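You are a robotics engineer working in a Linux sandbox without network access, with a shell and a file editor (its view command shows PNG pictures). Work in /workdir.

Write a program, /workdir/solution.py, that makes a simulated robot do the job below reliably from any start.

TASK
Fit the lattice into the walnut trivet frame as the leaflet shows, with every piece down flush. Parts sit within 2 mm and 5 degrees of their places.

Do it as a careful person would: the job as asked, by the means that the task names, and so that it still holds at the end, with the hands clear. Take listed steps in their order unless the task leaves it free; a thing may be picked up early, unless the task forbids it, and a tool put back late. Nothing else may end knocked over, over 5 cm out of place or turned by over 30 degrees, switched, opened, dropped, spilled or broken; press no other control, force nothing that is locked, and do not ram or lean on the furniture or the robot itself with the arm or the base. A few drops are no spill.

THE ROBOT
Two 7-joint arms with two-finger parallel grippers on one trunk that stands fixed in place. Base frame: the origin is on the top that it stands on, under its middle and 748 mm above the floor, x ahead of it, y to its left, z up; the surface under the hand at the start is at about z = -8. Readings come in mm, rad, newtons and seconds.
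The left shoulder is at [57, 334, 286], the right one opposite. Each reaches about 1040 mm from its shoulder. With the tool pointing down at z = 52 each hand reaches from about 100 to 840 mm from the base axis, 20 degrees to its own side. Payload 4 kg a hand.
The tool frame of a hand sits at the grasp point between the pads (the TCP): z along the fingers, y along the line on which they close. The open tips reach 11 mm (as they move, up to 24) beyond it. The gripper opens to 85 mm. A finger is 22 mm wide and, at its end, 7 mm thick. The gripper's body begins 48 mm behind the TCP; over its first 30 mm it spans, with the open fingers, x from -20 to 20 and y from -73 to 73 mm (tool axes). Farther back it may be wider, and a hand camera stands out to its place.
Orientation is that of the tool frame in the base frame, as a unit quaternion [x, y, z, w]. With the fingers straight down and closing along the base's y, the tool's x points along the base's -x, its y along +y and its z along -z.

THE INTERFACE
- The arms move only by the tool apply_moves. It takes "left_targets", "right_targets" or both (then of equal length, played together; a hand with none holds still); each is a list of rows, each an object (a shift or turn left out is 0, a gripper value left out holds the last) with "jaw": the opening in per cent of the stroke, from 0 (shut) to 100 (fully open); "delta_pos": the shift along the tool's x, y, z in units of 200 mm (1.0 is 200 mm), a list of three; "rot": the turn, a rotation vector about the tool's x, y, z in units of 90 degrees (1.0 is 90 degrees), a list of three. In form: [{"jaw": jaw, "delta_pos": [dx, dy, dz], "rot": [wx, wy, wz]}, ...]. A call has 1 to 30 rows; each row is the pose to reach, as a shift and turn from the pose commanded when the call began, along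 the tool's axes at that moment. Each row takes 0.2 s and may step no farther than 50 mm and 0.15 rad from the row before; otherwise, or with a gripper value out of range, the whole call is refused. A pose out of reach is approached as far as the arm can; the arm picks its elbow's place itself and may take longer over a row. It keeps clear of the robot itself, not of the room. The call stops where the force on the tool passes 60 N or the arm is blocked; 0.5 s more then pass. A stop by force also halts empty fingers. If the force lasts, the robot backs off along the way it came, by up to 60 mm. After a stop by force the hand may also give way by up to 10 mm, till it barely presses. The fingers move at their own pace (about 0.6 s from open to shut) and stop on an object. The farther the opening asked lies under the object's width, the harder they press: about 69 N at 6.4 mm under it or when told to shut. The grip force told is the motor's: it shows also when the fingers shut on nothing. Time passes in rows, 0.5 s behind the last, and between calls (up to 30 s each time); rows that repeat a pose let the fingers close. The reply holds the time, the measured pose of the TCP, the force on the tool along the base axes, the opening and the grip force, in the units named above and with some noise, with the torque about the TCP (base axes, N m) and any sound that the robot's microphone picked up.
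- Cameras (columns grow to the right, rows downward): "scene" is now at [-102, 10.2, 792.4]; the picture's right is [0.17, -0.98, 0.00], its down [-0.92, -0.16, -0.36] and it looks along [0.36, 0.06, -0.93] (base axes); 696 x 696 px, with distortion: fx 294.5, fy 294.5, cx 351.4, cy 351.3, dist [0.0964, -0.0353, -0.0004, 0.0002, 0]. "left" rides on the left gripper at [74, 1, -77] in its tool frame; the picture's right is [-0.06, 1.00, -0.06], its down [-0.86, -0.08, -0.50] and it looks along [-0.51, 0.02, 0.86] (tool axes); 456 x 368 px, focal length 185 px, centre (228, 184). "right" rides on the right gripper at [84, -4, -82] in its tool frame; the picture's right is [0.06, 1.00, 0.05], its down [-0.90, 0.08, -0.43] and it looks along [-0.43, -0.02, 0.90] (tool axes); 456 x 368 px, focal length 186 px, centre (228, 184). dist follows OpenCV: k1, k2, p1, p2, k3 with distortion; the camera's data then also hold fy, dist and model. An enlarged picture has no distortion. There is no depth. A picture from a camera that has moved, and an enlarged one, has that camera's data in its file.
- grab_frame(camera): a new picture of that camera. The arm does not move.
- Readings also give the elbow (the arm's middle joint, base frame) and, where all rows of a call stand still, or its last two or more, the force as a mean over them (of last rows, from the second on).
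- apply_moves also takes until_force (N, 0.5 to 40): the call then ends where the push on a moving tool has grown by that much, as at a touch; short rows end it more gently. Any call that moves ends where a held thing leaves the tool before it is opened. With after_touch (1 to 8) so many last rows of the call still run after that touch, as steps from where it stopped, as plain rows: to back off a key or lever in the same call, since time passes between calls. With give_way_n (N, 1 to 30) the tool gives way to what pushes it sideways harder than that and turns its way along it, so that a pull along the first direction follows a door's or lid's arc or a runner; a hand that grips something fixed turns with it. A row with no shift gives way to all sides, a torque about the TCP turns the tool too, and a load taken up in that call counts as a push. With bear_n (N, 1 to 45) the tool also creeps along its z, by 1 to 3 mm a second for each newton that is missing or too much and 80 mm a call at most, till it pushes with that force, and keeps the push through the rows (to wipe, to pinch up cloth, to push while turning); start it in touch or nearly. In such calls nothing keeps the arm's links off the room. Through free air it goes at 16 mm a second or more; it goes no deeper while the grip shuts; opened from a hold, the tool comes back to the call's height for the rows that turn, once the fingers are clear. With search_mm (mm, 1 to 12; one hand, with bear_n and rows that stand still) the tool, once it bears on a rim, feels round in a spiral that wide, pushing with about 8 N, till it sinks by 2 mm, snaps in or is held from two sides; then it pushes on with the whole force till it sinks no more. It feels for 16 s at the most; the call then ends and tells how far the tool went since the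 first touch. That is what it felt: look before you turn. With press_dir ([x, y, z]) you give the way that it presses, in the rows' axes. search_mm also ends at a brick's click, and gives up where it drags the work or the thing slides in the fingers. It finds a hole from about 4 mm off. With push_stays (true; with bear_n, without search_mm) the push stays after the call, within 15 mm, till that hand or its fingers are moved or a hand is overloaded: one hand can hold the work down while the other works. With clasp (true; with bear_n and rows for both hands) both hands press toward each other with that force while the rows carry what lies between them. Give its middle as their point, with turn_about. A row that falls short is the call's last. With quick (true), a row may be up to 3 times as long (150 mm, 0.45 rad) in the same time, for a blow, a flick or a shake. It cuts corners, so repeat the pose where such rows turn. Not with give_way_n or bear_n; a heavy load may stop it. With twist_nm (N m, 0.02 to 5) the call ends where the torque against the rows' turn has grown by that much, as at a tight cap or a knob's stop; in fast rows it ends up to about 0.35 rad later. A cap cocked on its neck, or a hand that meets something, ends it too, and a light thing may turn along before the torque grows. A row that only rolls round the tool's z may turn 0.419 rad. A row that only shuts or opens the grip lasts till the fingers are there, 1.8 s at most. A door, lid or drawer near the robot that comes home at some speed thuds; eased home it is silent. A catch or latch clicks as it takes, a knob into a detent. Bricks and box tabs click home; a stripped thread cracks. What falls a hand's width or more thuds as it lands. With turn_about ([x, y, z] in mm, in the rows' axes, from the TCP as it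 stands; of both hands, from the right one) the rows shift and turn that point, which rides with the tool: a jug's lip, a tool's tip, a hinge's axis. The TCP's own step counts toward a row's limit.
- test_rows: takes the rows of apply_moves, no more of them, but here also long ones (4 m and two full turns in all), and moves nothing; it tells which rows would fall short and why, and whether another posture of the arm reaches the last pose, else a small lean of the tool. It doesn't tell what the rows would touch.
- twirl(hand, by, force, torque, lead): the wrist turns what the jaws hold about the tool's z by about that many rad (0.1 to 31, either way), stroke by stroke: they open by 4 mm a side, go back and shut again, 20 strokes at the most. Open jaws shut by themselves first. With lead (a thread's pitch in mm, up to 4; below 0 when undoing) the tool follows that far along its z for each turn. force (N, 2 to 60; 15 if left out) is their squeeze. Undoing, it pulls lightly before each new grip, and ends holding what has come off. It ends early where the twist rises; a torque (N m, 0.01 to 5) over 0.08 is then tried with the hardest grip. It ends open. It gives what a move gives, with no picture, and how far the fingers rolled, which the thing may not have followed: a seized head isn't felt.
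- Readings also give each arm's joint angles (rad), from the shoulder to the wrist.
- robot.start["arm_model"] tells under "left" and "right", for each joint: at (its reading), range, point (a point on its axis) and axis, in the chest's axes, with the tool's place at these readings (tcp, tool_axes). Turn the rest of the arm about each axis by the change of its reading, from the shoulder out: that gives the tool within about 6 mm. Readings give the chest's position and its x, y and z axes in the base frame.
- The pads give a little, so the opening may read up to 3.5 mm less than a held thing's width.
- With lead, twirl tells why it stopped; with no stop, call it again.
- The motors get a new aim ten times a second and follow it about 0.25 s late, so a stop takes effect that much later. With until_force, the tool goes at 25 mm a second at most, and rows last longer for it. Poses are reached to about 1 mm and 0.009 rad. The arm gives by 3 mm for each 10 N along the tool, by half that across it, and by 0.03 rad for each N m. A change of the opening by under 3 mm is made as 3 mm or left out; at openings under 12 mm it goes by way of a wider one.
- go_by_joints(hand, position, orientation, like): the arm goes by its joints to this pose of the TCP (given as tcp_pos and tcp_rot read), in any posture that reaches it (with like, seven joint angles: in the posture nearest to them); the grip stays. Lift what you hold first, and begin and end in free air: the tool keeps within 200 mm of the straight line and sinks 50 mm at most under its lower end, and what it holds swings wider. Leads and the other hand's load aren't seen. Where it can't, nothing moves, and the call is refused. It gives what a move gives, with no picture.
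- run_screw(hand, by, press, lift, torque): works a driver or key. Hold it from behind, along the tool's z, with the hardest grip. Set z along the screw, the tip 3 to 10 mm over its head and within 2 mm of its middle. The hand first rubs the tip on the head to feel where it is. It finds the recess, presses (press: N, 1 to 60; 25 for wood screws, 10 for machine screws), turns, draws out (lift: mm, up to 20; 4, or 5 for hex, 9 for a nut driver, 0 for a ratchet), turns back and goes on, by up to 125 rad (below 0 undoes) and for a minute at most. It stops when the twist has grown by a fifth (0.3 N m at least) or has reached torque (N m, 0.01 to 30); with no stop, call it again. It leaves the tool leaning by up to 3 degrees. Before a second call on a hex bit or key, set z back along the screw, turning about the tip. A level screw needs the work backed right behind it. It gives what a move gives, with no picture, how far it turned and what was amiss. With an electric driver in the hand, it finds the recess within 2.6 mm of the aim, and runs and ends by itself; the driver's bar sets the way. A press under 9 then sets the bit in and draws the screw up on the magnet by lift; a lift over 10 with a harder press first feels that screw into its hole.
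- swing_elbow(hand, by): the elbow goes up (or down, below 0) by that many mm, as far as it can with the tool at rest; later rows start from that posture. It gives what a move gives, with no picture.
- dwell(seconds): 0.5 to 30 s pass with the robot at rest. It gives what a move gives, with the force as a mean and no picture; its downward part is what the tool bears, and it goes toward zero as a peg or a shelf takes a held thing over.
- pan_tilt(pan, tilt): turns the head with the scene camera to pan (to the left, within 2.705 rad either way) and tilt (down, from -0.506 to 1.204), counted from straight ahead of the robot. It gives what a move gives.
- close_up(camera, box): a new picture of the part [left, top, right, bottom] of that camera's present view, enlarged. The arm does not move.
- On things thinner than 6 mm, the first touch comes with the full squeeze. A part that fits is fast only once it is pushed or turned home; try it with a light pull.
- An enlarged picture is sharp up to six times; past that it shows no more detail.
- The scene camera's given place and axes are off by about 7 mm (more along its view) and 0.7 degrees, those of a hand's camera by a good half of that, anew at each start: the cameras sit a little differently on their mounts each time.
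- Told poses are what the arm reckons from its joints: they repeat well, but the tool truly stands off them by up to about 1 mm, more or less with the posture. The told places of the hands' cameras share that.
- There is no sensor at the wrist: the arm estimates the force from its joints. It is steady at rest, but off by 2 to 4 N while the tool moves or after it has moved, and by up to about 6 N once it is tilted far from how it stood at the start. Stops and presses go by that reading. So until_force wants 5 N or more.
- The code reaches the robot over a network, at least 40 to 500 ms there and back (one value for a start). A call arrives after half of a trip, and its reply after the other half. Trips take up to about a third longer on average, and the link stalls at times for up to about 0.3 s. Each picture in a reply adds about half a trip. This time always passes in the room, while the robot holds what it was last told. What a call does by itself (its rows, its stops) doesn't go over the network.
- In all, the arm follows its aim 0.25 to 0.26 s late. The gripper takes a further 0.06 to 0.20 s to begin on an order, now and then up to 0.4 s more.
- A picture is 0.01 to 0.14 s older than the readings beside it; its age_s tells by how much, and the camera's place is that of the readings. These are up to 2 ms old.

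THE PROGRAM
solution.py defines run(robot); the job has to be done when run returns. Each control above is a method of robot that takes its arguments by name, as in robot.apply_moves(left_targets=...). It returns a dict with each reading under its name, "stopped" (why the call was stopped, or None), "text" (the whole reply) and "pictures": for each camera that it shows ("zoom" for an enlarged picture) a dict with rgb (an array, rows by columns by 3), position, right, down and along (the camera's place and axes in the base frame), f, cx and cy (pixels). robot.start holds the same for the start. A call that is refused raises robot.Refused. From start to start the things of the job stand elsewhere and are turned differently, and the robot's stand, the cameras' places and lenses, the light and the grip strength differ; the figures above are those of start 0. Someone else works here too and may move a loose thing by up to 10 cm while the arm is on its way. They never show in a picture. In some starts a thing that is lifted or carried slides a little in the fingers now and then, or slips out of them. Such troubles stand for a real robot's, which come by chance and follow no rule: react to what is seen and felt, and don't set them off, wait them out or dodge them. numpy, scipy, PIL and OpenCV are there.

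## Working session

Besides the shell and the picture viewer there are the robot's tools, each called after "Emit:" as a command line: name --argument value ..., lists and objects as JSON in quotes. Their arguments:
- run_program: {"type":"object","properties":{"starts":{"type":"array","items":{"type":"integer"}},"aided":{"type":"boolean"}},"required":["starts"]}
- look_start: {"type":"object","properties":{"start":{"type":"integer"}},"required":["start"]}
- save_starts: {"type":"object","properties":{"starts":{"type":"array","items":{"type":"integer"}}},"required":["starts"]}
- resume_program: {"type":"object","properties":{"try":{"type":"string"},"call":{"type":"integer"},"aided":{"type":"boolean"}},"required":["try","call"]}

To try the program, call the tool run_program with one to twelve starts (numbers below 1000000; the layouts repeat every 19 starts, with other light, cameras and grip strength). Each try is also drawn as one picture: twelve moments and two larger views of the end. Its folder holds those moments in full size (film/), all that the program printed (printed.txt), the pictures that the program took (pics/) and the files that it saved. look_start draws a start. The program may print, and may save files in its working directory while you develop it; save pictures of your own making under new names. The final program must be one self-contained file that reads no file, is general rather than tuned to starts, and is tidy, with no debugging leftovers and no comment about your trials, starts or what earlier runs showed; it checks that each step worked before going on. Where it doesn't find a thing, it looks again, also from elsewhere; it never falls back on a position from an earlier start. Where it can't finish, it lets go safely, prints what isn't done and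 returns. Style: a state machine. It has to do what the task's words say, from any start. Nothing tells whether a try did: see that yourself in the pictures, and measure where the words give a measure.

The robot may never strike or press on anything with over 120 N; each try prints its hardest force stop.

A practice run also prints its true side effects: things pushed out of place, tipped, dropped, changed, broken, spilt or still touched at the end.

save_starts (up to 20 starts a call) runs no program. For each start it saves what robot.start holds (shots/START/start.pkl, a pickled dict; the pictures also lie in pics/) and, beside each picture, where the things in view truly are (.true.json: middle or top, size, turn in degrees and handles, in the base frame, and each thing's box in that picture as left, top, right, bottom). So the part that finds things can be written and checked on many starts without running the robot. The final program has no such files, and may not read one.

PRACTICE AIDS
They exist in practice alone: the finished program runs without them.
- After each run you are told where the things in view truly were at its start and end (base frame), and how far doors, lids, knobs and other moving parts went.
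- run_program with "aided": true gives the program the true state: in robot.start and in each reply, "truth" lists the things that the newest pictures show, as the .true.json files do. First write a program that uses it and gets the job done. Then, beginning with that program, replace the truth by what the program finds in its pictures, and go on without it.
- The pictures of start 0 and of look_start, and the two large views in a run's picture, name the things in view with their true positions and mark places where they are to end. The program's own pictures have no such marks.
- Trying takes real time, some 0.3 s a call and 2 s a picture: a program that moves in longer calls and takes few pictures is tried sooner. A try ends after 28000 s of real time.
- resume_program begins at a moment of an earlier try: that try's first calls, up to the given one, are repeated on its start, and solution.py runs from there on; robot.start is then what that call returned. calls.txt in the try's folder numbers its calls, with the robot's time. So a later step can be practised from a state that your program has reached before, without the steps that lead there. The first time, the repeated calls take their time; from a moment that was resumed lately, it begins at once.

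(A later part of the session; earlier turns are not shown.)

```bash
cd /workdir && cat src/20_view.py src/25_fit.py
```

```text
# ---------------------------------------------------------------- pictures

@dataclass(eq=False)
class View:
    """A pinhole picture. told is the camera's pose as read, pose the corrected one."""
    camera: str
    told: np.ndarray
    pose: np.ndarray
    f: float
    centre: np.ndarray
    rgb: np.ndarray
    blockers: list = field(default_factory=list)

    def project(self, points):
        """Pixels and depths."""
        local = (np.asarray(points) - self.pose[:3, 3]) @ self.pose[:3, :3]
        depth = np.maximum(local[..., 2], 1.0)
        return self.f * local[..., :2] / depth[..., None] + self.centre, depth

    def on_level(self, pixels, z):
        """Where the pixels' rays meet the height z."""
        flat = (np.asarray(pixels, float) - self.centre) / self.f
        rays = flat @ self.pose[:3, :2].T + self.pose[:3, 2]
        return self.pose[:3, 3] + rays * ((z - self.pose[2, 3]) / np.minimum(rays[..., 2], -1e-3))[..., None]

    def shows(self, pixels, margin=3):
        return ((pixels >= margin) & (pixels < np.array(self.rgb.shape[1::-1]) - 1 - margin)).all(-1)


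class Camera:
    """Takes enlarged pictures of a place, joined from several where one is too coarse."""

    MAX_ZOOM = 6.0

    def __init__(self, robot, name):
        picture = robot.start["pictures"][name]
        self.robot, self.name = robot, name
        self.size = np.array(picture["rgb"].shape[1::-1], float)
        self.f, self.centre = picture["f"], np.array([picture["cx"], picture["cy"]])
        self.radial = picture.get("dist", (0, 0))[:2]
        self.correction = np.eye(4)

    @staticmethod
    def pose_of(picture):
        axes = np.array([picture["right"], picture["down"], picture["along"]]).T
        return pose(picture["position"], Rotation.from_matrix(axes).as_matrix())

    @staticmethod
    def centre_of(picture):
        return np.array([picture["cx"], picture["cy"]]) - 0.5

    def pixels(self, flat):
        r2 = np.minimum((flat ** 2).sum(-1, keepdims=True), 2.0)
        return self.f * flat * (1 + self.radial[0] * r2 + self.radial[1] * r2 ** 2) + self.centre

    def tile(self, low, high):
        corners = self.pixels(np.array(list(itertools.product(*zip(low, high)))))
        box = np.clip([corners.min(0), corners.max(0)], 0, self.size)
        return self.robot.close_up(camera=self.name, box=box.ravel().tolist())["pictures"]["zoom"]

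    def look(self, told, points, grain):
        """A view that holds the points, at about grain mm a pixel."""
        local = apply(inv(told @ self.correction), points)
        depth = np.maximum(local[:, 2], 30.0)
        flat = local[:, :2] / depth[:, None]
        first, last = -self.centre / self.f, (self.size - self.centre) / self.f
        least = self.size / self.f / self.MAX_ZOOM
        low, high = np.clip(flat.min(0), first, last), np.clip(flat.max(0), first, last)
        span = np.maximum(high - low, least)
        low = np.clip((low + high - span) / 2, first, last - span)
        f = min(np.median(depth) / grain, self.MAX_ZOOM * self.f)
        count = np.maximum(np.round(span * f / self.size + 0.2), 1).astype(int)
        step, lap = span / count, 0.02 * (count.max() > 1)
        tiles = [self.tile(low + step * (np.array(i) - lap), low + step * (np.array(i) + 1 + lap))
                 for i in np.ndindex(*count)]
        rgb, f, centre = tiles[0]["rgb"], tiles[0]["f"], self.centre_of(tiles[0])
        if len(tiles) > 1:
            centre = -low * f - 3
            rgb = self.join(tiles, f, centre, (span * f).astype(int) - 6)
        told = self.pose_of(tiles[0])
        return View(self.name, told, told @ self.correction, f, centre, np.ascontiguousarray(rgb, np.uint8))

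    def join(self, tiles, f, centre, size):
        """Blends tiles into one picture, evening out their exposures where they overlap."""
        total = np.zeros((size[1], size[0], 3), np.float32)
        weight = np.zeros((size[1], size[0], 1), np.float32)
        for tile in tiles:
            k = f / tile["f"]
            origin = centre - k * self.centre_of(tile)
            low = np.maximum(np.ceil(origin), 0).astype(int)
            high = np.minimum(origin + k * (self.size - 1) + 1, size).astype(int)
            rgb = cv2.warpAffine(np.float32(tile["rgb"]), np.c_[k * np.eye(2), origin - low], tuple(high - low),
                                 flags=cv2.INTER_CUBIC, borderMode=cv2.BORDER_REPLICATE)
            area = np.s_[low[1]:high[1], low[0]:high[0]]
            shared = weight[area][..., 0] > 0
            if shared.any():
                before = total[area][shared] / weight[area][shared]
                rgb *= np.clip(np.median((before + 1) / (np.abs(rgb[shared]) + 1), axis=0), 0.6, 1.6)
            ramps = [np.minimum(np.arange(n) + 1, n - np.arange(n)).clip(0, 30) for n in rgb.shape[:2]]
            feather = np.float32(np.outer(*ramps))[..., None]
            total[area] += rgb * feather
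            weight[area] += feather
        total /= np.maximum(weight, 1e-6)
        return np.clip(total * min(1.0, 255 / max(np.percentile(total[::8, ::8], 99.8), 1)), 0, 255)
# ---------------------------------------------------------------- fitting shapes to pictures

CONTRAST = np.float32([[0.33, 0.33, 0.33], [1.2, -1.2, 0.0], [0.4, 0.4, -0.8]]).T


class Outline:
    """The edge points of a body that one view shows, and the picture's edges near them."""

    def __init__(self, view, body, others=()):
        self.view, shape = view, body.shape
        eye, points = view.pose[:3, 3], apply(body.pose, shape.points)
        rays = unit(apply(inv(body.pose), eye) - shape.points)
        facing = np.einsum("nkj,nj->nk", shape.normals, rays)
        seen = (facing.max(1) > 0.08) & (np.abs((shape.tangents * rays).sum(1)) < 0.9)
        seen = np.flatnonzero(seen & view.shows(view.project(points)[0], 5))
        seen = seen[~body.hides(points[seen], eye)]
        for other in (*others, *view.blockers):
            seen = seen[~other.hides(points[seen] + 2.5 * unit(eye - points[seen]), eye)]
        self.points, self.tangents = shape.points[seen], shape.tangents[seen]
        self.outer = facing[seen].min(1) <= 0.08
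        self.outward = shape.normals[seen].sum(1) * self.outer[:, None]

    def place(self, body_pose, scale=1.0):
        self.world = apply(body_pose, self.points * scale)
        self.pixels, self.depth = self.view.project(self.world)
        along = unit(self.view.project(self.world + self.tangents @ body_pose[:3, :3].T)[0] - self.pixels)
        self.along, self.across = along, along[:, ::-1] * (1, -1)
        self.grain = np.median(self.depth) / self.view.f

    def strengths(self, reach):
        """Offsets (pixels) across the edges, and the picture's contrast at each of them."""
        step = max(0.7, reach / self.grain / 24)
        offsets = step * np.arange(-(n := int(max(reach / self.grain, 2.0) / step) + 4), n + 1)
        line = self.pixels[:, None] + offsets[None, :, None] * self.across[:, None]
        colours = sum(np.float32(cv2.remap(self.view.rgb, np.float32(line + t * self.along[:, None]), None,
                                           cv2.INTER_LINEAR, borderMode=cv2.BORDER_REPLICATE))
                      for t in np.linspace(-1, 1, 5) * max(2.0, 0.8 / self.grain))
        slope = ndimage.gaussian_filter1d(colours, 1.1, axis=1, order=1)
        slope /= ndimage.uniform_filter1d(colours, 15, axis=1) + 75
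        return offsets[3:-3], 4 * np.linalg.norm(slope @ CONTRAST, axis=2)[:, 3:-3]

    def align(self, reach, angle=0.0):
        """Aims at the shift and turn of the whole outline that meets the most edges."""
        offsets, strength = self.strengths(1.5 * reach)
        strength = np.pad(np.sqrt(np.minimum(strength, 0.5)), ((0, 0), (1, 1)), "mean")
        radial = self.pixels - self.pixels.mean(0)
        lever = radial[:, 0] * self.across[:, 1] - radial[:, 1] * self.across[:, 0]
        shifts = offsets[np.abs(offsets) <= max(reach / self.grain, 1.5)]
        turns = np.linspace(-angle, angle, 9 if angle else 1)
        moves = np.array(list(itertools.product(shifts, shifts, turns))) @ np.c_[self.across, lever].T
        index = np.clip(np.rint((moves - offsets[0]) / (offsets[1] - offsets[0])) + 1, 0, len(offsets) + 1)
        best = strength[np.arange(len(lever)), index.astype(int)].sum(1).argmax()
        self.targets, self.trust = self.pixels + moves[best][:, None] * self.across, np.ones(len(lever))

    def snap(self, reach):
        """Aims each point at the clearest edge near it."""
        offsets, strength = self.strengths(reach)
        before, here, after = strength[:, :-2], strength[:, 1:-1], strength[:, 2:]
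        merit = np.where((here > before) & (here >= after), np.sqrt(here), 0)
        best = (merit * np.exp(-(offsets[1:-1] / offsets[-1]) ** 2)).argmax(1)
        before, here, after, merit = (a[np.arange(len(best)), best] for a in (before, here, after, merit))
        fine = np.clip(0.5 * (after - before) / np.maximum(2 * here - before - after, 1e-6), -0.5, 0.5)
        self.targets = self.pixels + (offsets[best + 1] + fine * (offsets[1] - offsets[0]))[:, None] * self.across
        self.trust = np.clip((merit ** 2 - 0.03) / 0.15, 0, 1)

    def errors(self):
        """How far (mm) each point is from its aim, and how that changes as the point moves."""
        flat = (self.pixels - self.view.centre) / self.view.f
        slope = np.c_[self.across, -(self.across * flat).sum(1)] @ self.view.pose[:3, :3].T
        return ((self.targets - self.pixels) * self.across).sum(1) * self.depth / self.view.f, slope

    def support(self):
        """For each point, how well (0 to 1) an edge of the picture bears it out."""
        self.snap(1.5)
        return self.trust * np.exp(-(self.errors()[0] / (0.45 + 0.6 * self.grain)) ** 2)


def nudge(twist):
    return pose(twist[:3], rot(twist[3:6]))


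def spread(mm, degrees):
    return np.r_[np.broadcast_to(mm, 3), np.radians(np.broadcast_to(degrees, 3))]


def twist_slopes(frame, points, slope):
    return np.c_[slope @ frame[:3, :3], np.cross(points - frame[:3, 3], slope) @ frame[:3, :3]]


FIXED = spread(1e-3, 1e-4)


class Fit:
    """Moves a body, the views and the cameras' mounts, each within its doubt, till the edges agree."""

    def __init__(self, body, views, doubt, others=(), view_doubt=spread(0.3, 0.04), mount_doubt=FIXED,
                 scale_doubt=1e-6):
        self.start, self.body, self.others = body, body, others
        self.origins = [view.pose for view in views]
        self.views = [replace(view) for view in views]
        self.cameras = sorted({view.camera for view in views})
        view_doubts = np.broadcast_to(view_doubt, (len(views), 6)).ravel()
        self.doubt = np.r_[doubt, scale_doubt, view_doubts, np.tile(mount_doubt, len(self.cameras))]
        self.x = np.zeros(len(self.doubt))
        self.trace()

    def view_slots(self, view):
        own = 7 + 6 * self.views.index(view)
        mount = 7 + 6 * (len(self.views) + self.cameras.index(view.camera))
        return np.arange(own, own + 6), np.arange(mount, mount + 6)

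    def mount(self, camera):
        return nudge(self.x[7 + 6 * (len(self.views) + self.cameras.index(camera)):])

    def trace(self):
        outlines = [Outline(view, self.body, self.others) for view in self.views]
        self.outlines = [outline for outline in outlines if len(outline.points) >= 6]
        self.update()

    def update(self):
        self.body, self.scale = self.start.at(self.start.pose @ nudge(self.x)), 1 + self.x[6]
        for view, origin in zip(self.views, self.origins):
            own, mount = self.view_slots(view)
            view.pose = origin @ nudge(self.x[own] + self.x[mount])
        for outline in self.outlines:
            outline.place(self.body.pose, self.scale)

    def solve(self, tolerance):
        matrix, vector = np.diag(self.doubt ** -2), -self.x * self.doubt ** -2
        for outline in self.outlines:
            error, slope = outline.errors()
            eye = -twist_slopes(outline.view.pose, outline.world, slope)
            size = (slope * (outline.world - self.body.centre)).sum(1)
            jac = np.c_[twist_slopes(self.body.pose, outline.world, slope), size, eye, eye]
            slots = np.concatenate([np.arange(7), *self.view_slots(outline.view)])
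            weight = outline.trust * np.where(outline.outer, 1.0, 0.4) / (0.2 + outline.grain) ** 2
            weight /= (1 + (error / max(tolerance, 0.8 * outline.grain)) ** 2) ** 2
            # A light thing looks a little wider on a dark ground; such widening must not count as nearness.
            swell = np.sign((slope @ self.body.pose[:3, :3] * outline.outward).sum(1))
            swell = np.c_[swell, swell * outline.points[:, 0] / self.body.shape.half[0]]
            pull = jac - swell @ np.linalg.solve(swell.T * weight @ swell + 4 * np.eye(2), swell.T * weight @ jac)
            matrix[np.ix_(slots, slots)] += pull.T * weight @ jac
            vector[slots] += pull.T * weight @ error
        self.x += np.linalg.solve(matrix, vector)
        self.update()

    def align(self, reach, degrees=0.0):
        for outline in self.outlines:
            outline.align(reach, np.radians(degrees))
        for tolerance in (100.0, reach, reach / 2):
            self.solve(tolerance)
        self.trace()
        return self

    def follow(self, view_poses):
        """Takes the edges from where each view, registered by itself, has the body."""
        for outline in self.outlines:
            registered = replace(outline.view, pose=view_poses[self.views.index(outline.view)])
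            outline.targets, outline.trust = registered.project(outline.world)[0], np.ones(len(outline.world))
        for tolerance in (100.0, 100.0, 10.0):
            self.solve(tolerance)
        self.trace()
        return self

    def refine(self, *reaches):
        for reach in reaches:
            for outline in self.outlines:
                outline.snap(reach)
            for share in (1.0, 0.6, 0.4):
                self.solve(reach * share)
        return self

    def supports(self):
        """For each view that shows the body, the share of its outline that the picture bears out."""
        return [np.average(o.support(), weights=np.where(o.outer, 1.0, 0.2)) for o in self.outlines]

    def support(self):
        return float(np.average(self.supports(), weights=[len(o.points) for o in self.outlines])) \
            if self.outlines else 0.0


def register(view, body, reach, others=()):
    """The best fit of a view to a body, from starts at several distances."""
    fits = []
    step = 0.012 * (body.centre - view.pose[:3, 3])
    for k in (0, 1, -1, 2, -2, 3, -3, 4, -4, 5, -5)[:11 if reach > 5 else 3]:
        start = body.at(pose(k * step) @ body.pose)
        fit = Fit(start, [view], spread(15, (1, 1, 5)), others, view_doubt=FIXED)
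        fit.align(reach, min(3.0, reach / 4)).refine(3, 2, 1.2, 0.8, 0.6)
        fits.append((fit.support(), body.pose @ inv(fit.body.pose) @ view.pose))
        if fits[-1][0] > 0.68:
            break
    return max(fits, key=lambda item: item[0])


class Plan:
    """A top view of the work area; rows run along the base's y, columns along its x."""

    LOW, HIGH = np.array([-180.0, -860.0]), np.array([820.0, 860.0])

    def __init__(self, grain):
        self.grain = grain
        self.size = tuple(((self.HIGH - self.LOW) / grain).astype(int).tolist())

    def to_pixels(self, view, z):
        lens = np.array([[view.f, 0, view.centre[0]], [0, view.f, view.centre[1]], [0, 0, 1]])
        level = np.array([[self.grain, 0, self.LOW[0]], [0, self.grain, self.LOW[1]], [0, 0, z], [0, 0, 1]])
        return lens @ inv(view.pose)[:3] @ level

    def warp(self, view, image, z):
        return cv2.warpPerspective(image, self.to_pixels(view, z), self.size, flags=cv2.INTER_LINEAR | cv2.WARP_INVERSE_MAP)

    def unwarp(self, view, image, z):
        return cv2.warpPerspective(image, self.to_pixels(view, z), view.rgb.shape[1::-1])

    def place(self, column, row):
        return self.LOW + self.grain * np.stack([column, row], -1)

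    def match(self, image, pattern, radius, yaws, method=cv2.TM_CCOEFF_NORMED):
        """Score, place and yaw at which pattern(x, y) fits the top view best."""
        n = int(radius / self.grain)
        y, x = np.mgrid[-n:n + 1, -n:n + 1] * self.grain
        found = []
        for yaw in yaws:
            c, s = np.cos(yaw), np.sin(yaw)
            scores = cv2.matchTemplate(image, np.float32(pattern(c * x + s * y, c * y - s * x)), method)
            _, score, _, (column, row) = cv2.minMaxLoc(scores)
            found.append((score, self.place(column + n, row + n), yaw))
        return max(found, key=lambda item: item[0])


def find_frame(view):
    """The frame's rough pose and size: a dark square in a rim of light wood. None if it isn't in view."""
    plan, rim = Plan(3.0), Kit.FRAME_HEIGHT + Kit.BOARD_HEIGHT
    rgb = np.float32(plan.warp(view, cv2.blur(view.rgb, (3, 3)), Kit.BOARD_HEIGHT))
    warmth = np.clip(rgb[..., 0] - rgb[..., 2], 0, 70) + np.random.default_rng(0).random(rgb.shape[:2], np.float32)
    found = []
    for scale in (0.91, 0.955, 1.0, 1.045, 1.09):
        def pattern(x, y):
            return np.interp(np.maximum(abs(x), abs(y)) / scale,
                             (Kit.OUTER, Kit.OUTER + 4, Kit.BOARD - 2, Kit.BOARD + 2), (0.3, 1, 1, 0))
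        found.append((*plan.match(warmth, pattern, 165, np.radians(np.arange(-135, -45, 3))), scale))
    score, place, yaw, scale = max(found, key=lambda item: item[0])
    if score < 0.4:
        return None
    return pose((*place, rim * scale - 6)) @ turn(yaw * EZ), scale


def fit_jig(frame_pose, scale, views):
    """Fits the frame in its jig, its size and the cameras' mounts to the views."""
    jig = Body(Kit(scale).jig, frame_pose)
    fit = Fit(jig, views, spread((15, 15, 6), (0.01, 0.01, 5)), (), spread(0.5, 0.06), spread(5, 0.6), 0.05)
    return fit.follow([register(view, jig, 18)[1] for view in views]).refine(1.5, 1.0, 0.7)
```

```bash
cd /workdir && cat src/30_survey.py src/40_rig.py
```

```text
# ---------------------------------------------------------------- what lies on the table

class Tints:
    """A coarse copy of a view in terms of redness, yellowness and lightness, and what lies behind each pixel."""

    TABLE, HOLDER, JIG, FRAME, HIDDEN = range(5)

    def __init__(self, view, jig):
        k = min(1.0, np.linalg.norm(jig.centre - view.pose[:3, 3]) / view.f / 1.2)
        rgb = cv2.resize(view.rgb, None, fx=k, fy=k, interpolation=cv2.INTER_AREA)
        self.view = replace(view, rgb=rgb, f=view.f * k, centre=(view.centre + 0.5) * k - 0.5)
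        r, g, b = np.log(cv2.GaussianBlur(np.float32(rgb), (0, 0), 0.7) + 4).transpose(2, 0, 1)
        self.values = np.stack([r - g, g - b, r])
        self.label([(jig, self.JIG)])
        rows, columns = np.mgrid[:rgb.shape[0]:4, :rgb.shape[1]:4]
        spots = self.view.on_level(np.stack([columns, rows], -1), 0.0)
        near = (self.labels[::4, ::4] == self.TABLE) & (np.abs(spots - jig.centre + 100 * EX) < (280, 650, 99)).all(-1)
        samples = self.values[:, ::4, ::4][:, near] if near.any() else self.values.reshape(3, -1)
        self.table = np.median(samples[:, samples[0] <= np.percentile(samples[0], 60)], axis=1)
        self.green = self.values[0] < 0.55 * self.table[0]

    def label(self, bodies):
        self.labels = np.zeros(self.values.shape[1:], np.uint8)
        for body, label in [*bodies, *((blocker, self.HIDDEN) for blocker in self.view.blockers)]:
            body.paint(self.view, self.labels, label)
        self.labels = cv2.dilate(self.labels, np.ones((3, 3), np.uint8))

    def relative_to(self, label, default):
        chosen = self.labels == label
        usual = np.median(self.values[:, chosen], axis=1) if chosen.sum() > 300 else np.float32(default)
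        return self.values - usual[:, None, None]

    def vote(self, mask):
        """1 where the mask holds, -1 where it doesn't, 0 where the table can't be seen."""
        return np.where(self.labels == self.TABLE, np.where(mask, 1, -1), 0).astype(np.float32)

    def dark_grey(self):
        red, yellow, light = self.values
        return ~self.green & (red + yellow < 0.3) & (light < self.table[2] + 0.3)

    def wood(self):
        """Evidence (-1 to 1) that a pixel shows a loose part."""
        red, yellow, _ = self.relative_to(self.HOLDER, (0.02, 0.04, 0))
        light = self.values[2] - self.table[2]
        warm = np.exp(light) * (1 - np.exp(-red - yellow)) > 0.2
        evidence = np.where(~self.green & (red > -0.07) & (warm | (light > 0.45)), 1, -1).astype(np.float32)
        for label, against in ((self.JIG, -0.3), (self.FRAME, -0.8)):
            red, yellow, light = self.relative_to(label, (0.15, 0.25, 4.7))
            odd = np.sqrt((red / 0.04) ** 2 + (yellow / 0.07) ** 2 + (np.maximum(light, 0) / 0.17) ** 2)
            foreign = ((odd > 3) & (light > -0.3) & ~self.green) | (red > 0.3)
            foreign = cv2.morphologyEx(np.uint8(foreign), cv2.MORPH_OPEN, np.ones((3, 3), np.uint8)) > 0
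            chosen = self.labels == label
            evidence[chosen] = np.where(foreign, 0.8, np.where(odd < 2, against, 0))[chosen]
        evidence[self.labels == self.HIDDEN] = 0
        return evidence


def leaflet_shape(width):
    """A leaning board; its origin is the middle of its lower edge."""
    return Shape([np.concatenate([block(0.5, (0, 0.458), (0,)), block(0.5, (0.365, 0.375), (0.632,))]) * width], 12.0)


def notch_score(fit):
    """How well the pictures bear out the edges of the part's notches."""
    half = fit.body.shape.half
    middle = half[0] * Kit.PITCH / 2 / Kit.STRIP if fit.body.kind == "strip" else 0.0
    return sum((outline.support() - 0.4)[np.abs(np.abs(outline.points[:, 0]) - middle) < 1.7 * half[1]].sum()
               for outline in fit.outlines)


def end_support(fit):
    """How well the pictures bear out a part, with its ends and notches counting as much as its long edges."""
    if not fit.outlines:
        return 0.0
    support, across, outer = (np.concatenate(column) for column in zip(
        *((outline.support(), np.abs(outline.tangents[:, 0]) < 0.9, outline.outer) for outline in fit.outlines)))
    weights = np.where(outer, 1.0, 0.3)
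    ends, sides = (support[group] @ weights[group] / (weights[group].sum() + 0.3) for group in (across, ~across))
    return float(np.sqrt(ends * sides))


PART_DOUBT = spread(5, (8, 5, 5))
SURE = 0.68


def fit_part(part, views, others, rolls=(0, 90), reach=4.0):
    """The best fit of a part near the given pose, whichever way it is rolled about its length."""
    def attempt(body, *reaches):
        return Fit(body, views, PART_DOUBT, others).align(reaches[0], 3).refine(*reaches[1:])

    best = max((attempt(part.at(part.pose @ turn(np.radians(roll) * EX)), reach, 2.5, 1.5, 1.0) for roll in rolls),
               key=Fit.support)
    flips = (0.0,) if part.kind == "cherry" else (0.0, np.pi)
    return max((Fit(best.body.at(best.body.pose @ turn(flip * EX)), views, PART_DOUBT, others).refine(1.5, 1.0, 0.7)
                for flip in flips), key=notch_score)


def kinds_of(things):
    return collections.Counter(thing.kind for thing in things)


def count_at(poses, part):
    return sum(gap(part.pose, other)[0] < 4 for other in poses)


class Scene:
    """What is known of the table and the things on it."""

    def __init__(self, kit, frame_pose, views):
        self.plan = Plan(2.5)
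        self.table_area = self.table_span = self.leaflet = None
        self.holders, self.loose, self.unconfirmed = [], [], []
        self.set_frame(kit, frame_pose)
        self.find_fixtures(views)

    def set_frame(self, kit, frame_pose):
        self.kit, self.seats = kit, leaflet_steps(kit)
        self.jig, self.frame = Body(kit.jig, frame_pose, "jig"), Body(kit.frame, frame_pose, "frame")

    @property
    def fitted(self):
        return [seat.part for seat in self.seats if seat.part]

    @property
    def table_z(self):
        return self.jig.centre[2] - self.kit.rim_height

    def fixtures(self):
        return [self.jig, *self.holders, ARM_FEET] + ([self.leaflet] if self.leaflet else [])

    def things(self, without=None):
        return [thing for thing in (*self.fixtures(), *self.loose, *self.fitted) if thing is not without]

    def around(self, body, without=None):
        return [thing for thing in self.things(without or body)
                if thing.distance(body.centre) < body.shape.half.max() + 60]

    def elbow_room(self, points):
        """How far the points are from where the room's walls may begin."""
        low, high = self.table_span
        return np.minimum(high[0] + 20 - points[:, 0], np.minimum(high[1] - points[:, 1], points[:, 1] - low[1]) + 120)

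    def on_table(self, point):
        low, high = self.table_span
        return bool((point[:2] > low + 110).all() and (point[:2] < high - 110).all())

    def votes(self, tints, images, height):
        return sum(self.plan.warp(t.view, image, self.table_z + height) for t, image in zip(tints, images))

    def label(self, tints, hidden=()):
        bodies = [(holder, Tints.HOLDER) for holder in self.holders] + [(self.jig, Tints.JIG), (self.frame, Tints.FRAME)]
        hidden = [ARM_FEET, *hidden] + ([self.leaflet] if self.leaflet else [])
        for tint in tints:
            tint.label(bodies + [(body, Tints.HIDDEN) for body in hidden])
            tint.labels[self.plan.unwarp(tint.view, self.table_area, self.table_z) == 0] = Tints.HIDDEN

    def find_fixtures(self, views):
        tints = [Tints(view, self.jig) for view in views]
        self.find_table(tints)
        self.find_leaflet(views, tints)
        self.find_holders(views, tints)

    def find_table(self, tints):
        green = np.uint8(self.votes(tints, [t.vote(t.green) for t in tints], 0) > 0.5)
        green = cv2.morphologyEx(green, cv2.MORPH_OPEN, np.ones((9, 9), np.uint8))
        _, labels, stats, _ = cv2.connectedComponentsWithStats(cv2.dilate(green, np.ones((41, 41), np.uint8)))
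        green[labels != 1 + stats[1:, cv2.CC_STAT_AREA].argmax()] = 0
        top = cv2.fillConvexPoly(np.zeros_like(green), cv2.convexHull(cv2.findNonZero(green)), 1)
        self.table_area = cv2.erode(top, np.ones((9, 9), np.uint8))
        column, row, columns, rows = cv2.boundingRect(top)
        self.table_span = self.plan.place(column, row), self.plan.place(column + columns, row + rows)

    def find_leaflet(self, views, tints):
        paper = [t.vote(~t.green & ~(t.dark_grey() & (t.values[0] < 0.12))) for t in tints]
        image = np.clip(self.votes(tints, paper, 0), -1, 1) * self.table_area
        found = []
        for width in range(370, 471, 15):
            def pattern(x, y):
                inside = (abs(x) < width / 2) & (y > 0)
                return np.where(inside, 1, -1) * (abs(x) < 255) * (abs(y) < 25)
            padded = cv2.copyMakeBorder(image, 0, 0, 0, 120, cv2.BORDER_CONSTANT)
            found.append((*self.plan.match(padded, pattern, 262, np.radians(np.arange(-130, -49, 2.5)), cv2.TM_CCORR), width))
        _, place, yaw, width = max(found, key=lambda item: item[0])
        start = Body(leaflet_shape(width), pose((*place, self.table_z)) @ turn(yaw * EZ), "leaflet")
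        fit = Fit(start, views, spread((10, 10, 1), (0.1, 0.1, 3)), scale_doubt=0.04).refine(10, 8, 5, 3, 2)
        self.leaflet = Body(leaflet_shape(width * fit.scale), fit.body.pose, "leaflet")

    def find_holders(self, views, tints):
        self.holders = []
        doubt = spread((5, 5, 0.5), (0.1, 0.1, 3))
        shapes = list(self.kit.holders)
        while shapes:
            self.label(tints)
            image = np.clip(self.votes(tints, [t.vote(t.dark_grey()) for t in tints], 9), -1, 1)
            image[self.table_area == 0] = -1
            fits = []
            for shape in shapes:
                def pattern(x, y):
                    outside = np.maximum(abs(x) - shape.half[0], abs(y) - shape.half[1])
                    return np.where(outside < 0, 1, -1) * (outside < 12)
                _, place, yaw = self.plan.match(image, pattern, 175, np.radians(np.arange(0, 180, 3)), cv2.TM_CCORR)
                for extra in (0, np.pi / 2):
                    start = Body(shape, pose((*place, self.table_z)) @ turn((yaw + extra) * EZ), "holder")
                    fits.append(Fit(start, views, doubt, [self.jig]).align(8, 4).refine(3, 2, 1))
            best = max(fits, key=Fit.support)
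            if best.support() < 0.3:
                break
            self.holders.append(best.body)
            shapes.remove(best.body.shape)

    def take_stock(self, views):
        """Checks the seats in their order and finds the loose parts; tells whether it is sure of every part."""
        entered, due = [], True
        for seat in self.seats:
            if seat.part or due:
                start = seat.part or Body(self.kit.parts[seat.kind], self.frame.pose @ seat.pose, seat.kind)
                others = [part for part in {self.frame, *self.fitted, *entered} if part is not start]
                fit = Fit(start, views, spread((1, 1, 3), (1, 3, 1)), others).refine(2.5, 1.5, 1.0)
                due = fit.support() > (0.45 if seat.part else 0.65)
                if not due or gap(start.pose, fit.body.pose)[0] > 2.0:
                    seat.part = None
                entered += [seat.part or fit.body] * due
        supports, parts = self.find_parts(views, entered), list(entered)
        for part in sorted(supports, key=supports.get, reverse=True):
            wanted = part.kind in kinds_of(self.seats) - kinds_of(parts) or supports[part] > 0.82
            distinct = all(other.distance(part.centre) > 1 for other in parts)
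            if wanted and distinct and count_at(self.unconfirmed, part) < (3 if supports[part] > SURE else 1):
                parts.append(part)
        self.loose = [part for part in parts if part not in self.fitted]
        return not kinds_of(self.seats) - kinds_of(part for part in parts if supports.get(part, 1.0) > SURE)

    def refit(self, part, views):
        """Fits a part again that should still rest where it was, with its notches on either side."""
        upright = np.abs(part.pose[2, :3])
        doubt = spread(3 - 2 * upright, 1 + 2 * upright)
        fit = Fit(part, views, doubt, self.around(part), [FIXED, spread(1, 0.08)]).align(4, 2).refine(2, 1)
        flips = (0.0,) if part.kind == "cherry" else (0.0, np.pi)
        return max((Fit(part.at(fit.body.pose @ turn(flip * EX)), fit.views, doubt, fit.others, FIXED).refine(1, 0.6)
                    for flip in flips), key=notch_score)

    def strays(self):
        """The loose parts that lie in the way of the lattice."""
        inner = (Kit.INNER + 8) * self.kit.scale
        return [part for part in self.loose if not any(seat.has_entered(self.frame.pose, part) for seat in self.seats)
                and np.abs(apply(inv(self.frame.pose) @ part.pose, part.shape.points)[:, :2]).max(1).min() < inner]

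    def find_parts(self, views, known):
        """What may be parts, apart from the known ones, and how well the views bear each out."""
        tints = [Tints(view, self.jig) for view in views]
        self.label(tints, known)
        evidence = [tint.wood() for tint in tints]
        redness = [tint.relative_to(Tints.HOLDER, (0.02, 0, 0))[0] for tint in tints]
        heights = np.arange(3.0, 52.0, 6.0)
        unsearched, supports, best = self.table_area.copy(), {}, None
        for _ in range(45):
            if best is None:
                soft = [cv2.GaussianBlur(image, (0, 0), 1.6) for image in evidence]
                stack = np.array([self.votes(tints, soft, height) for height in heights])
                best = cv2.GaussianBlur(np.maximum(stack.max(0), 0), (0, 0), 2.0)
            _, score, _, cell = cv2.minMaxLoc(best * unsearched)
            if score < 0.3:
                break
            cv2.circle(unsearched, cell, 6, 0, -1)
            seed = np.append(self.plan.place(*cell), self.table_z + heights[stack[:, cell[1], cell[0]].argmax()])
            if fit := self.part_at(seed, views, tints, soft, redness, known):
                supports[fit.body] = end_support(fit)
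                if supports[fit.body] > SURE:
                    known, best = [*known, fit.body], None
                    for tint, image in zip(tints, evidence):
                        Body(Shape([fit.body.corners(1.5)]), np.eye(4)).paint(tint.view, image, -0.1)
        return supports

    def part_at(self, seed, views, tints, soft, redness, known):
        """Lays a bar of a part's length through the seed, then fits the part that has its colour."""
        def sample(images, points):
            return np.array([cv2.remap(image, np.float32(t.view.project(points)[0]), None, cv2.INTER_LINEAR)
                             for t, image in zip(tints, images)])

        def line(bars, half):
            yaw, pitch = bars[:, 3], bars[:, 4]
            along = np.stack([np.cos(yaw) * np.cos(pitch), np.sin(yaw) * np.cos(pitch), -np.sin(pitch)], 1)
            return bars[:, None, :3] + np.linspace(2 - half, half - 2, int(half / 2))[:, None] * along[:, None]

        def lay(half):
            bars = np.c_[seed + random.normal(0, (2, 2, 4), (2000, 3)), random.uniform(0, np.pi, 2000),
                         random.normal(0, 6 / half, 2000) * random.integers(0, 2, 2000)]
            bars[:, :3] = line(bars, half)[np.arange(2000), random.integers(0, int(half / 2), 2000)]
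            for noise in (3.0, 2.0, 1.5, 1.0, 0.6, 0.0):
                points = line(bars, half)
                score = sample(soft, points).sum(0).mean(1) - 0.5 * np.abs(bars[:, 4]) - 0.003 * bars[:, 2]
                score -= np.maximum(self.table_z + 2 - points[..., 2].min(1), 0)
                bars = np.tile(bars[np.argsort(-score)[:12]], (40, 1))
                bars[12:] += noise * random.normal(0, (1, 1, 1, 1.5 / half, 1.5 / half), (468, 5))
            return bars[:1]

        def colour(bar, half):
            points = line(bar, half)
            wood = sample(soft, points) > 0.4
            red = np.median(sample(redness, points)[wood]) if wood.any() else 0.0
            return ("strip", "cherry", "red")[int(red > 0.125) + int(red > 0.45)], wood.any(0).mean()

        random = np.random.default_rng(0)
        half = self.kit.parts["red"].half[0]
        kind, cover = colour(bar := lay(half), half)
        if kind == "strip":
            half = self.kit.parts[kind].half[0]
            cover = colour(bar := lay(half), half)[1]
        if cover < 0.3:
            return None
        x, y, z, yaw, pitch = bar[0]
        guess = Body(self.kit.parts[kind], pose((x, y, z)) @ turn(yaw * EZ) @ turn(pitch * EY), kind)
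        others = [thing for thing in (*self.fixtures(), *known) if thing.distance(guess.centre) < half + 60]
        fits = [fit_part(guess, views, others)]
        if fits[0].support() < 0.72:
            fits += [fit_part(guess, views, others, (-45, 0, 45, 90), 7.0), fit_part(fits[0].body, views, others)]
        fit = max(fits, key=Fit.support)
        core = apply(fit.body.pose, block(np.linspace(-0.9, 0.9, 9) * half, (0,), (-4, 0, 4)))
        buried = max((np.mean(thing.distance(core) < -0.3) for thing in others), default=0.0)
        sunk = fit.body.corners()[:, 2].min() < self.table_z - 5
        return fit if end_support(fit) > 0.5 and buried < 0.3 and not sunk else None
# ---------------------------------------------------------------- driving the robot

def between(a, b, shares):
    twist = rotvec(inv(a) @ b)
    return [pose(a[:3, 3] + t * (b - a)[:3, 3], a[:3, :3] @ rot(t * twist)) for t in shares]


def raised(tools, height):
    return pose(height * EZ) @ tools


class Arm:
    """One arm with its hand and camera. aim is the pose last commanded; load (in tool axes) is held with grip."""

    def __init__(self, rig, hand):
        self.rig, self.hand = rig, hand
        self.kinematics, self.camera = Kinematics(rig.robot.start, hand), Camera(rig.robot, hand)
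        self.aim, self.load, self.grip = self.tool, None, None
        self.mount = inv(self.tool) @ Camera.pose_of(rig.robot.start["pictures"][hand])
        rest = tool_down((420, SIDE[hand] * 520, 420), np.pi) @ turn(-SIDE[hand] * 0.42 * EX)
        self.rest = self.kinematics.postures(rest[None], 0.0)[0][0]
        balls = self.bulk()[0]
        self.column = Balls(balls.centres[:7], balls.radii[:7])

    def read(self, name):
        return np.array(self.rig.reading[f"{self.hand}_{name}"], float)

    @property
    def tool(self):
        return pose(self.read("tcp_pos"), Rotation.from_quat(self.read("tcp_rot")).as_matrix())

    @property
    def q(self):
        return self.read("joint angles")

    @property
    def opening(self):
        return float(np.clip(self.read("gripper_width"), self.grip.width if self.load else 0.0, FULL_OPENING))

    @property
    def other(self):
        return self.rig.arms[OTHER[self.hand]]

    def bulk(self, q=None):
        return arm_bulk(self.kinematics, self.q if q is None else q, self.opening, self.tool if q is None else None)

    def held(self):
        return self.load.at(self.tool @ self.load.pose)

    def take(self, part, hold):
        self.load = part.at(inv(self.tool) @ part.pose)
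        self.grip = replace(hold, tool=inv(self.load.pose))

    def grips(self, width):
        return max(width - 4.0, 1.5) < self.read("gripper_width") < width + 2.5

    def arrived(self, goal, stopped):
        distance, angle = gap(self.tool, goal)
        there = not stopped and distance < 2.5 and angle < 1.5
        way = (goal - self.aim)[:3, 3]
        short = between(self.aim, goal, [(self.tool - self.aim)[:3, 3] @ way / max(way @ way, 1.0)])[0]
        self.aim = goal if there else short if max(gap(short, self.tool)) < 1.5 else self.tool
        return there

    def move(self, *goals, step=40.0, opening=None, **options):
        """Goes straight from goal to goal; tells whether it got to the last."""
        path = []
        for a, b in zip((self.aim, *goals), goals):
            distance, angle = gap(a, b)
            count = int(max(distance, 5.5 * angle) / step) + 1
            path += between(a, b, np.arange(1, count + 1) / count)
        jaw = {} if opening is None else {"jaw": 100 * opening / FULL_OPENING}
        for first in range(0, len(path), 30):
            part = path[first:first + 30]
            rows = [{"delta_pos": (row[:3, 3] / 200).tolist(), "rot": (rotvec(row) / (np.pi / 2)).tolist(), **jaw}
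                    for row in inv(self.aim) @ part]
            if not self.arrived(part[-1], self.rig.call("apply_moves", **{self.hand + "_targets": rows}, **options)):
                return False
        return True

    def set_jaws(self, opening):
        self.rig.call("apply_moves", **{self.hand + "_targets": [{"jaw": 100 * opening / FULL_OPENING}] * 2})

    def swing_to(self, q, goal=None):
        """Goes by the joints to a posture; tells whether it got there."""
        goal = self.kinematics.forward(q)[0][0] if goal is None else goal
        try:
            stopped = self.rig.call("go_by_joints", hand=self.hand, position=goal[:3, 3].tolist(), like=list(q),
                                    orientation=Rotation.from_matrix(goal[:3, :3]).as_quat().tolist())
        except self.rig.robot.Refused:
            return False
        return self.arrived(goal, stopped)

    def look(self, points, grain):
        return replace(self.camera.look(self.tool @ self.mount, points, grain), blockers=self.rig.bulk())


class Rig:
    """The robot and its latest readings."""

    def __init__(self, robot):
        self.robot, self.reading, self.calibrated = robot, robot.start, False
        self.arms = {hand: Arm(self, hand) for hand in HANDS}
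        self.cameras = {"scene": Camera(robot, "scene"), **{hand: arm.camera for hand, arm in self.arms.items()}}
        self.head = Camera.pose_of(robot.start["pictures"]["scene"])

    def call(self, control, **arguments):
        self.reading = getattr(self.robot, control)(**arguments)
        return self.reading["stopped"]

    def bulk(self):
        return [MAST, *(piece for arm in self.arms.values() for piece in arm.bulk())]

    def turn_head(self, pan, tilt):
        self.call("pan_tilt", pan=pan, tilt=tilt)
        self.head = Camera.pose_of(self.robot.grab_frame(camera="scene")["pictures"]["scene"])

    def look(self, points, grain):
        return replace(self.cameras["scene"].look(self.head, points, grain), blockers=self.bulk())
```

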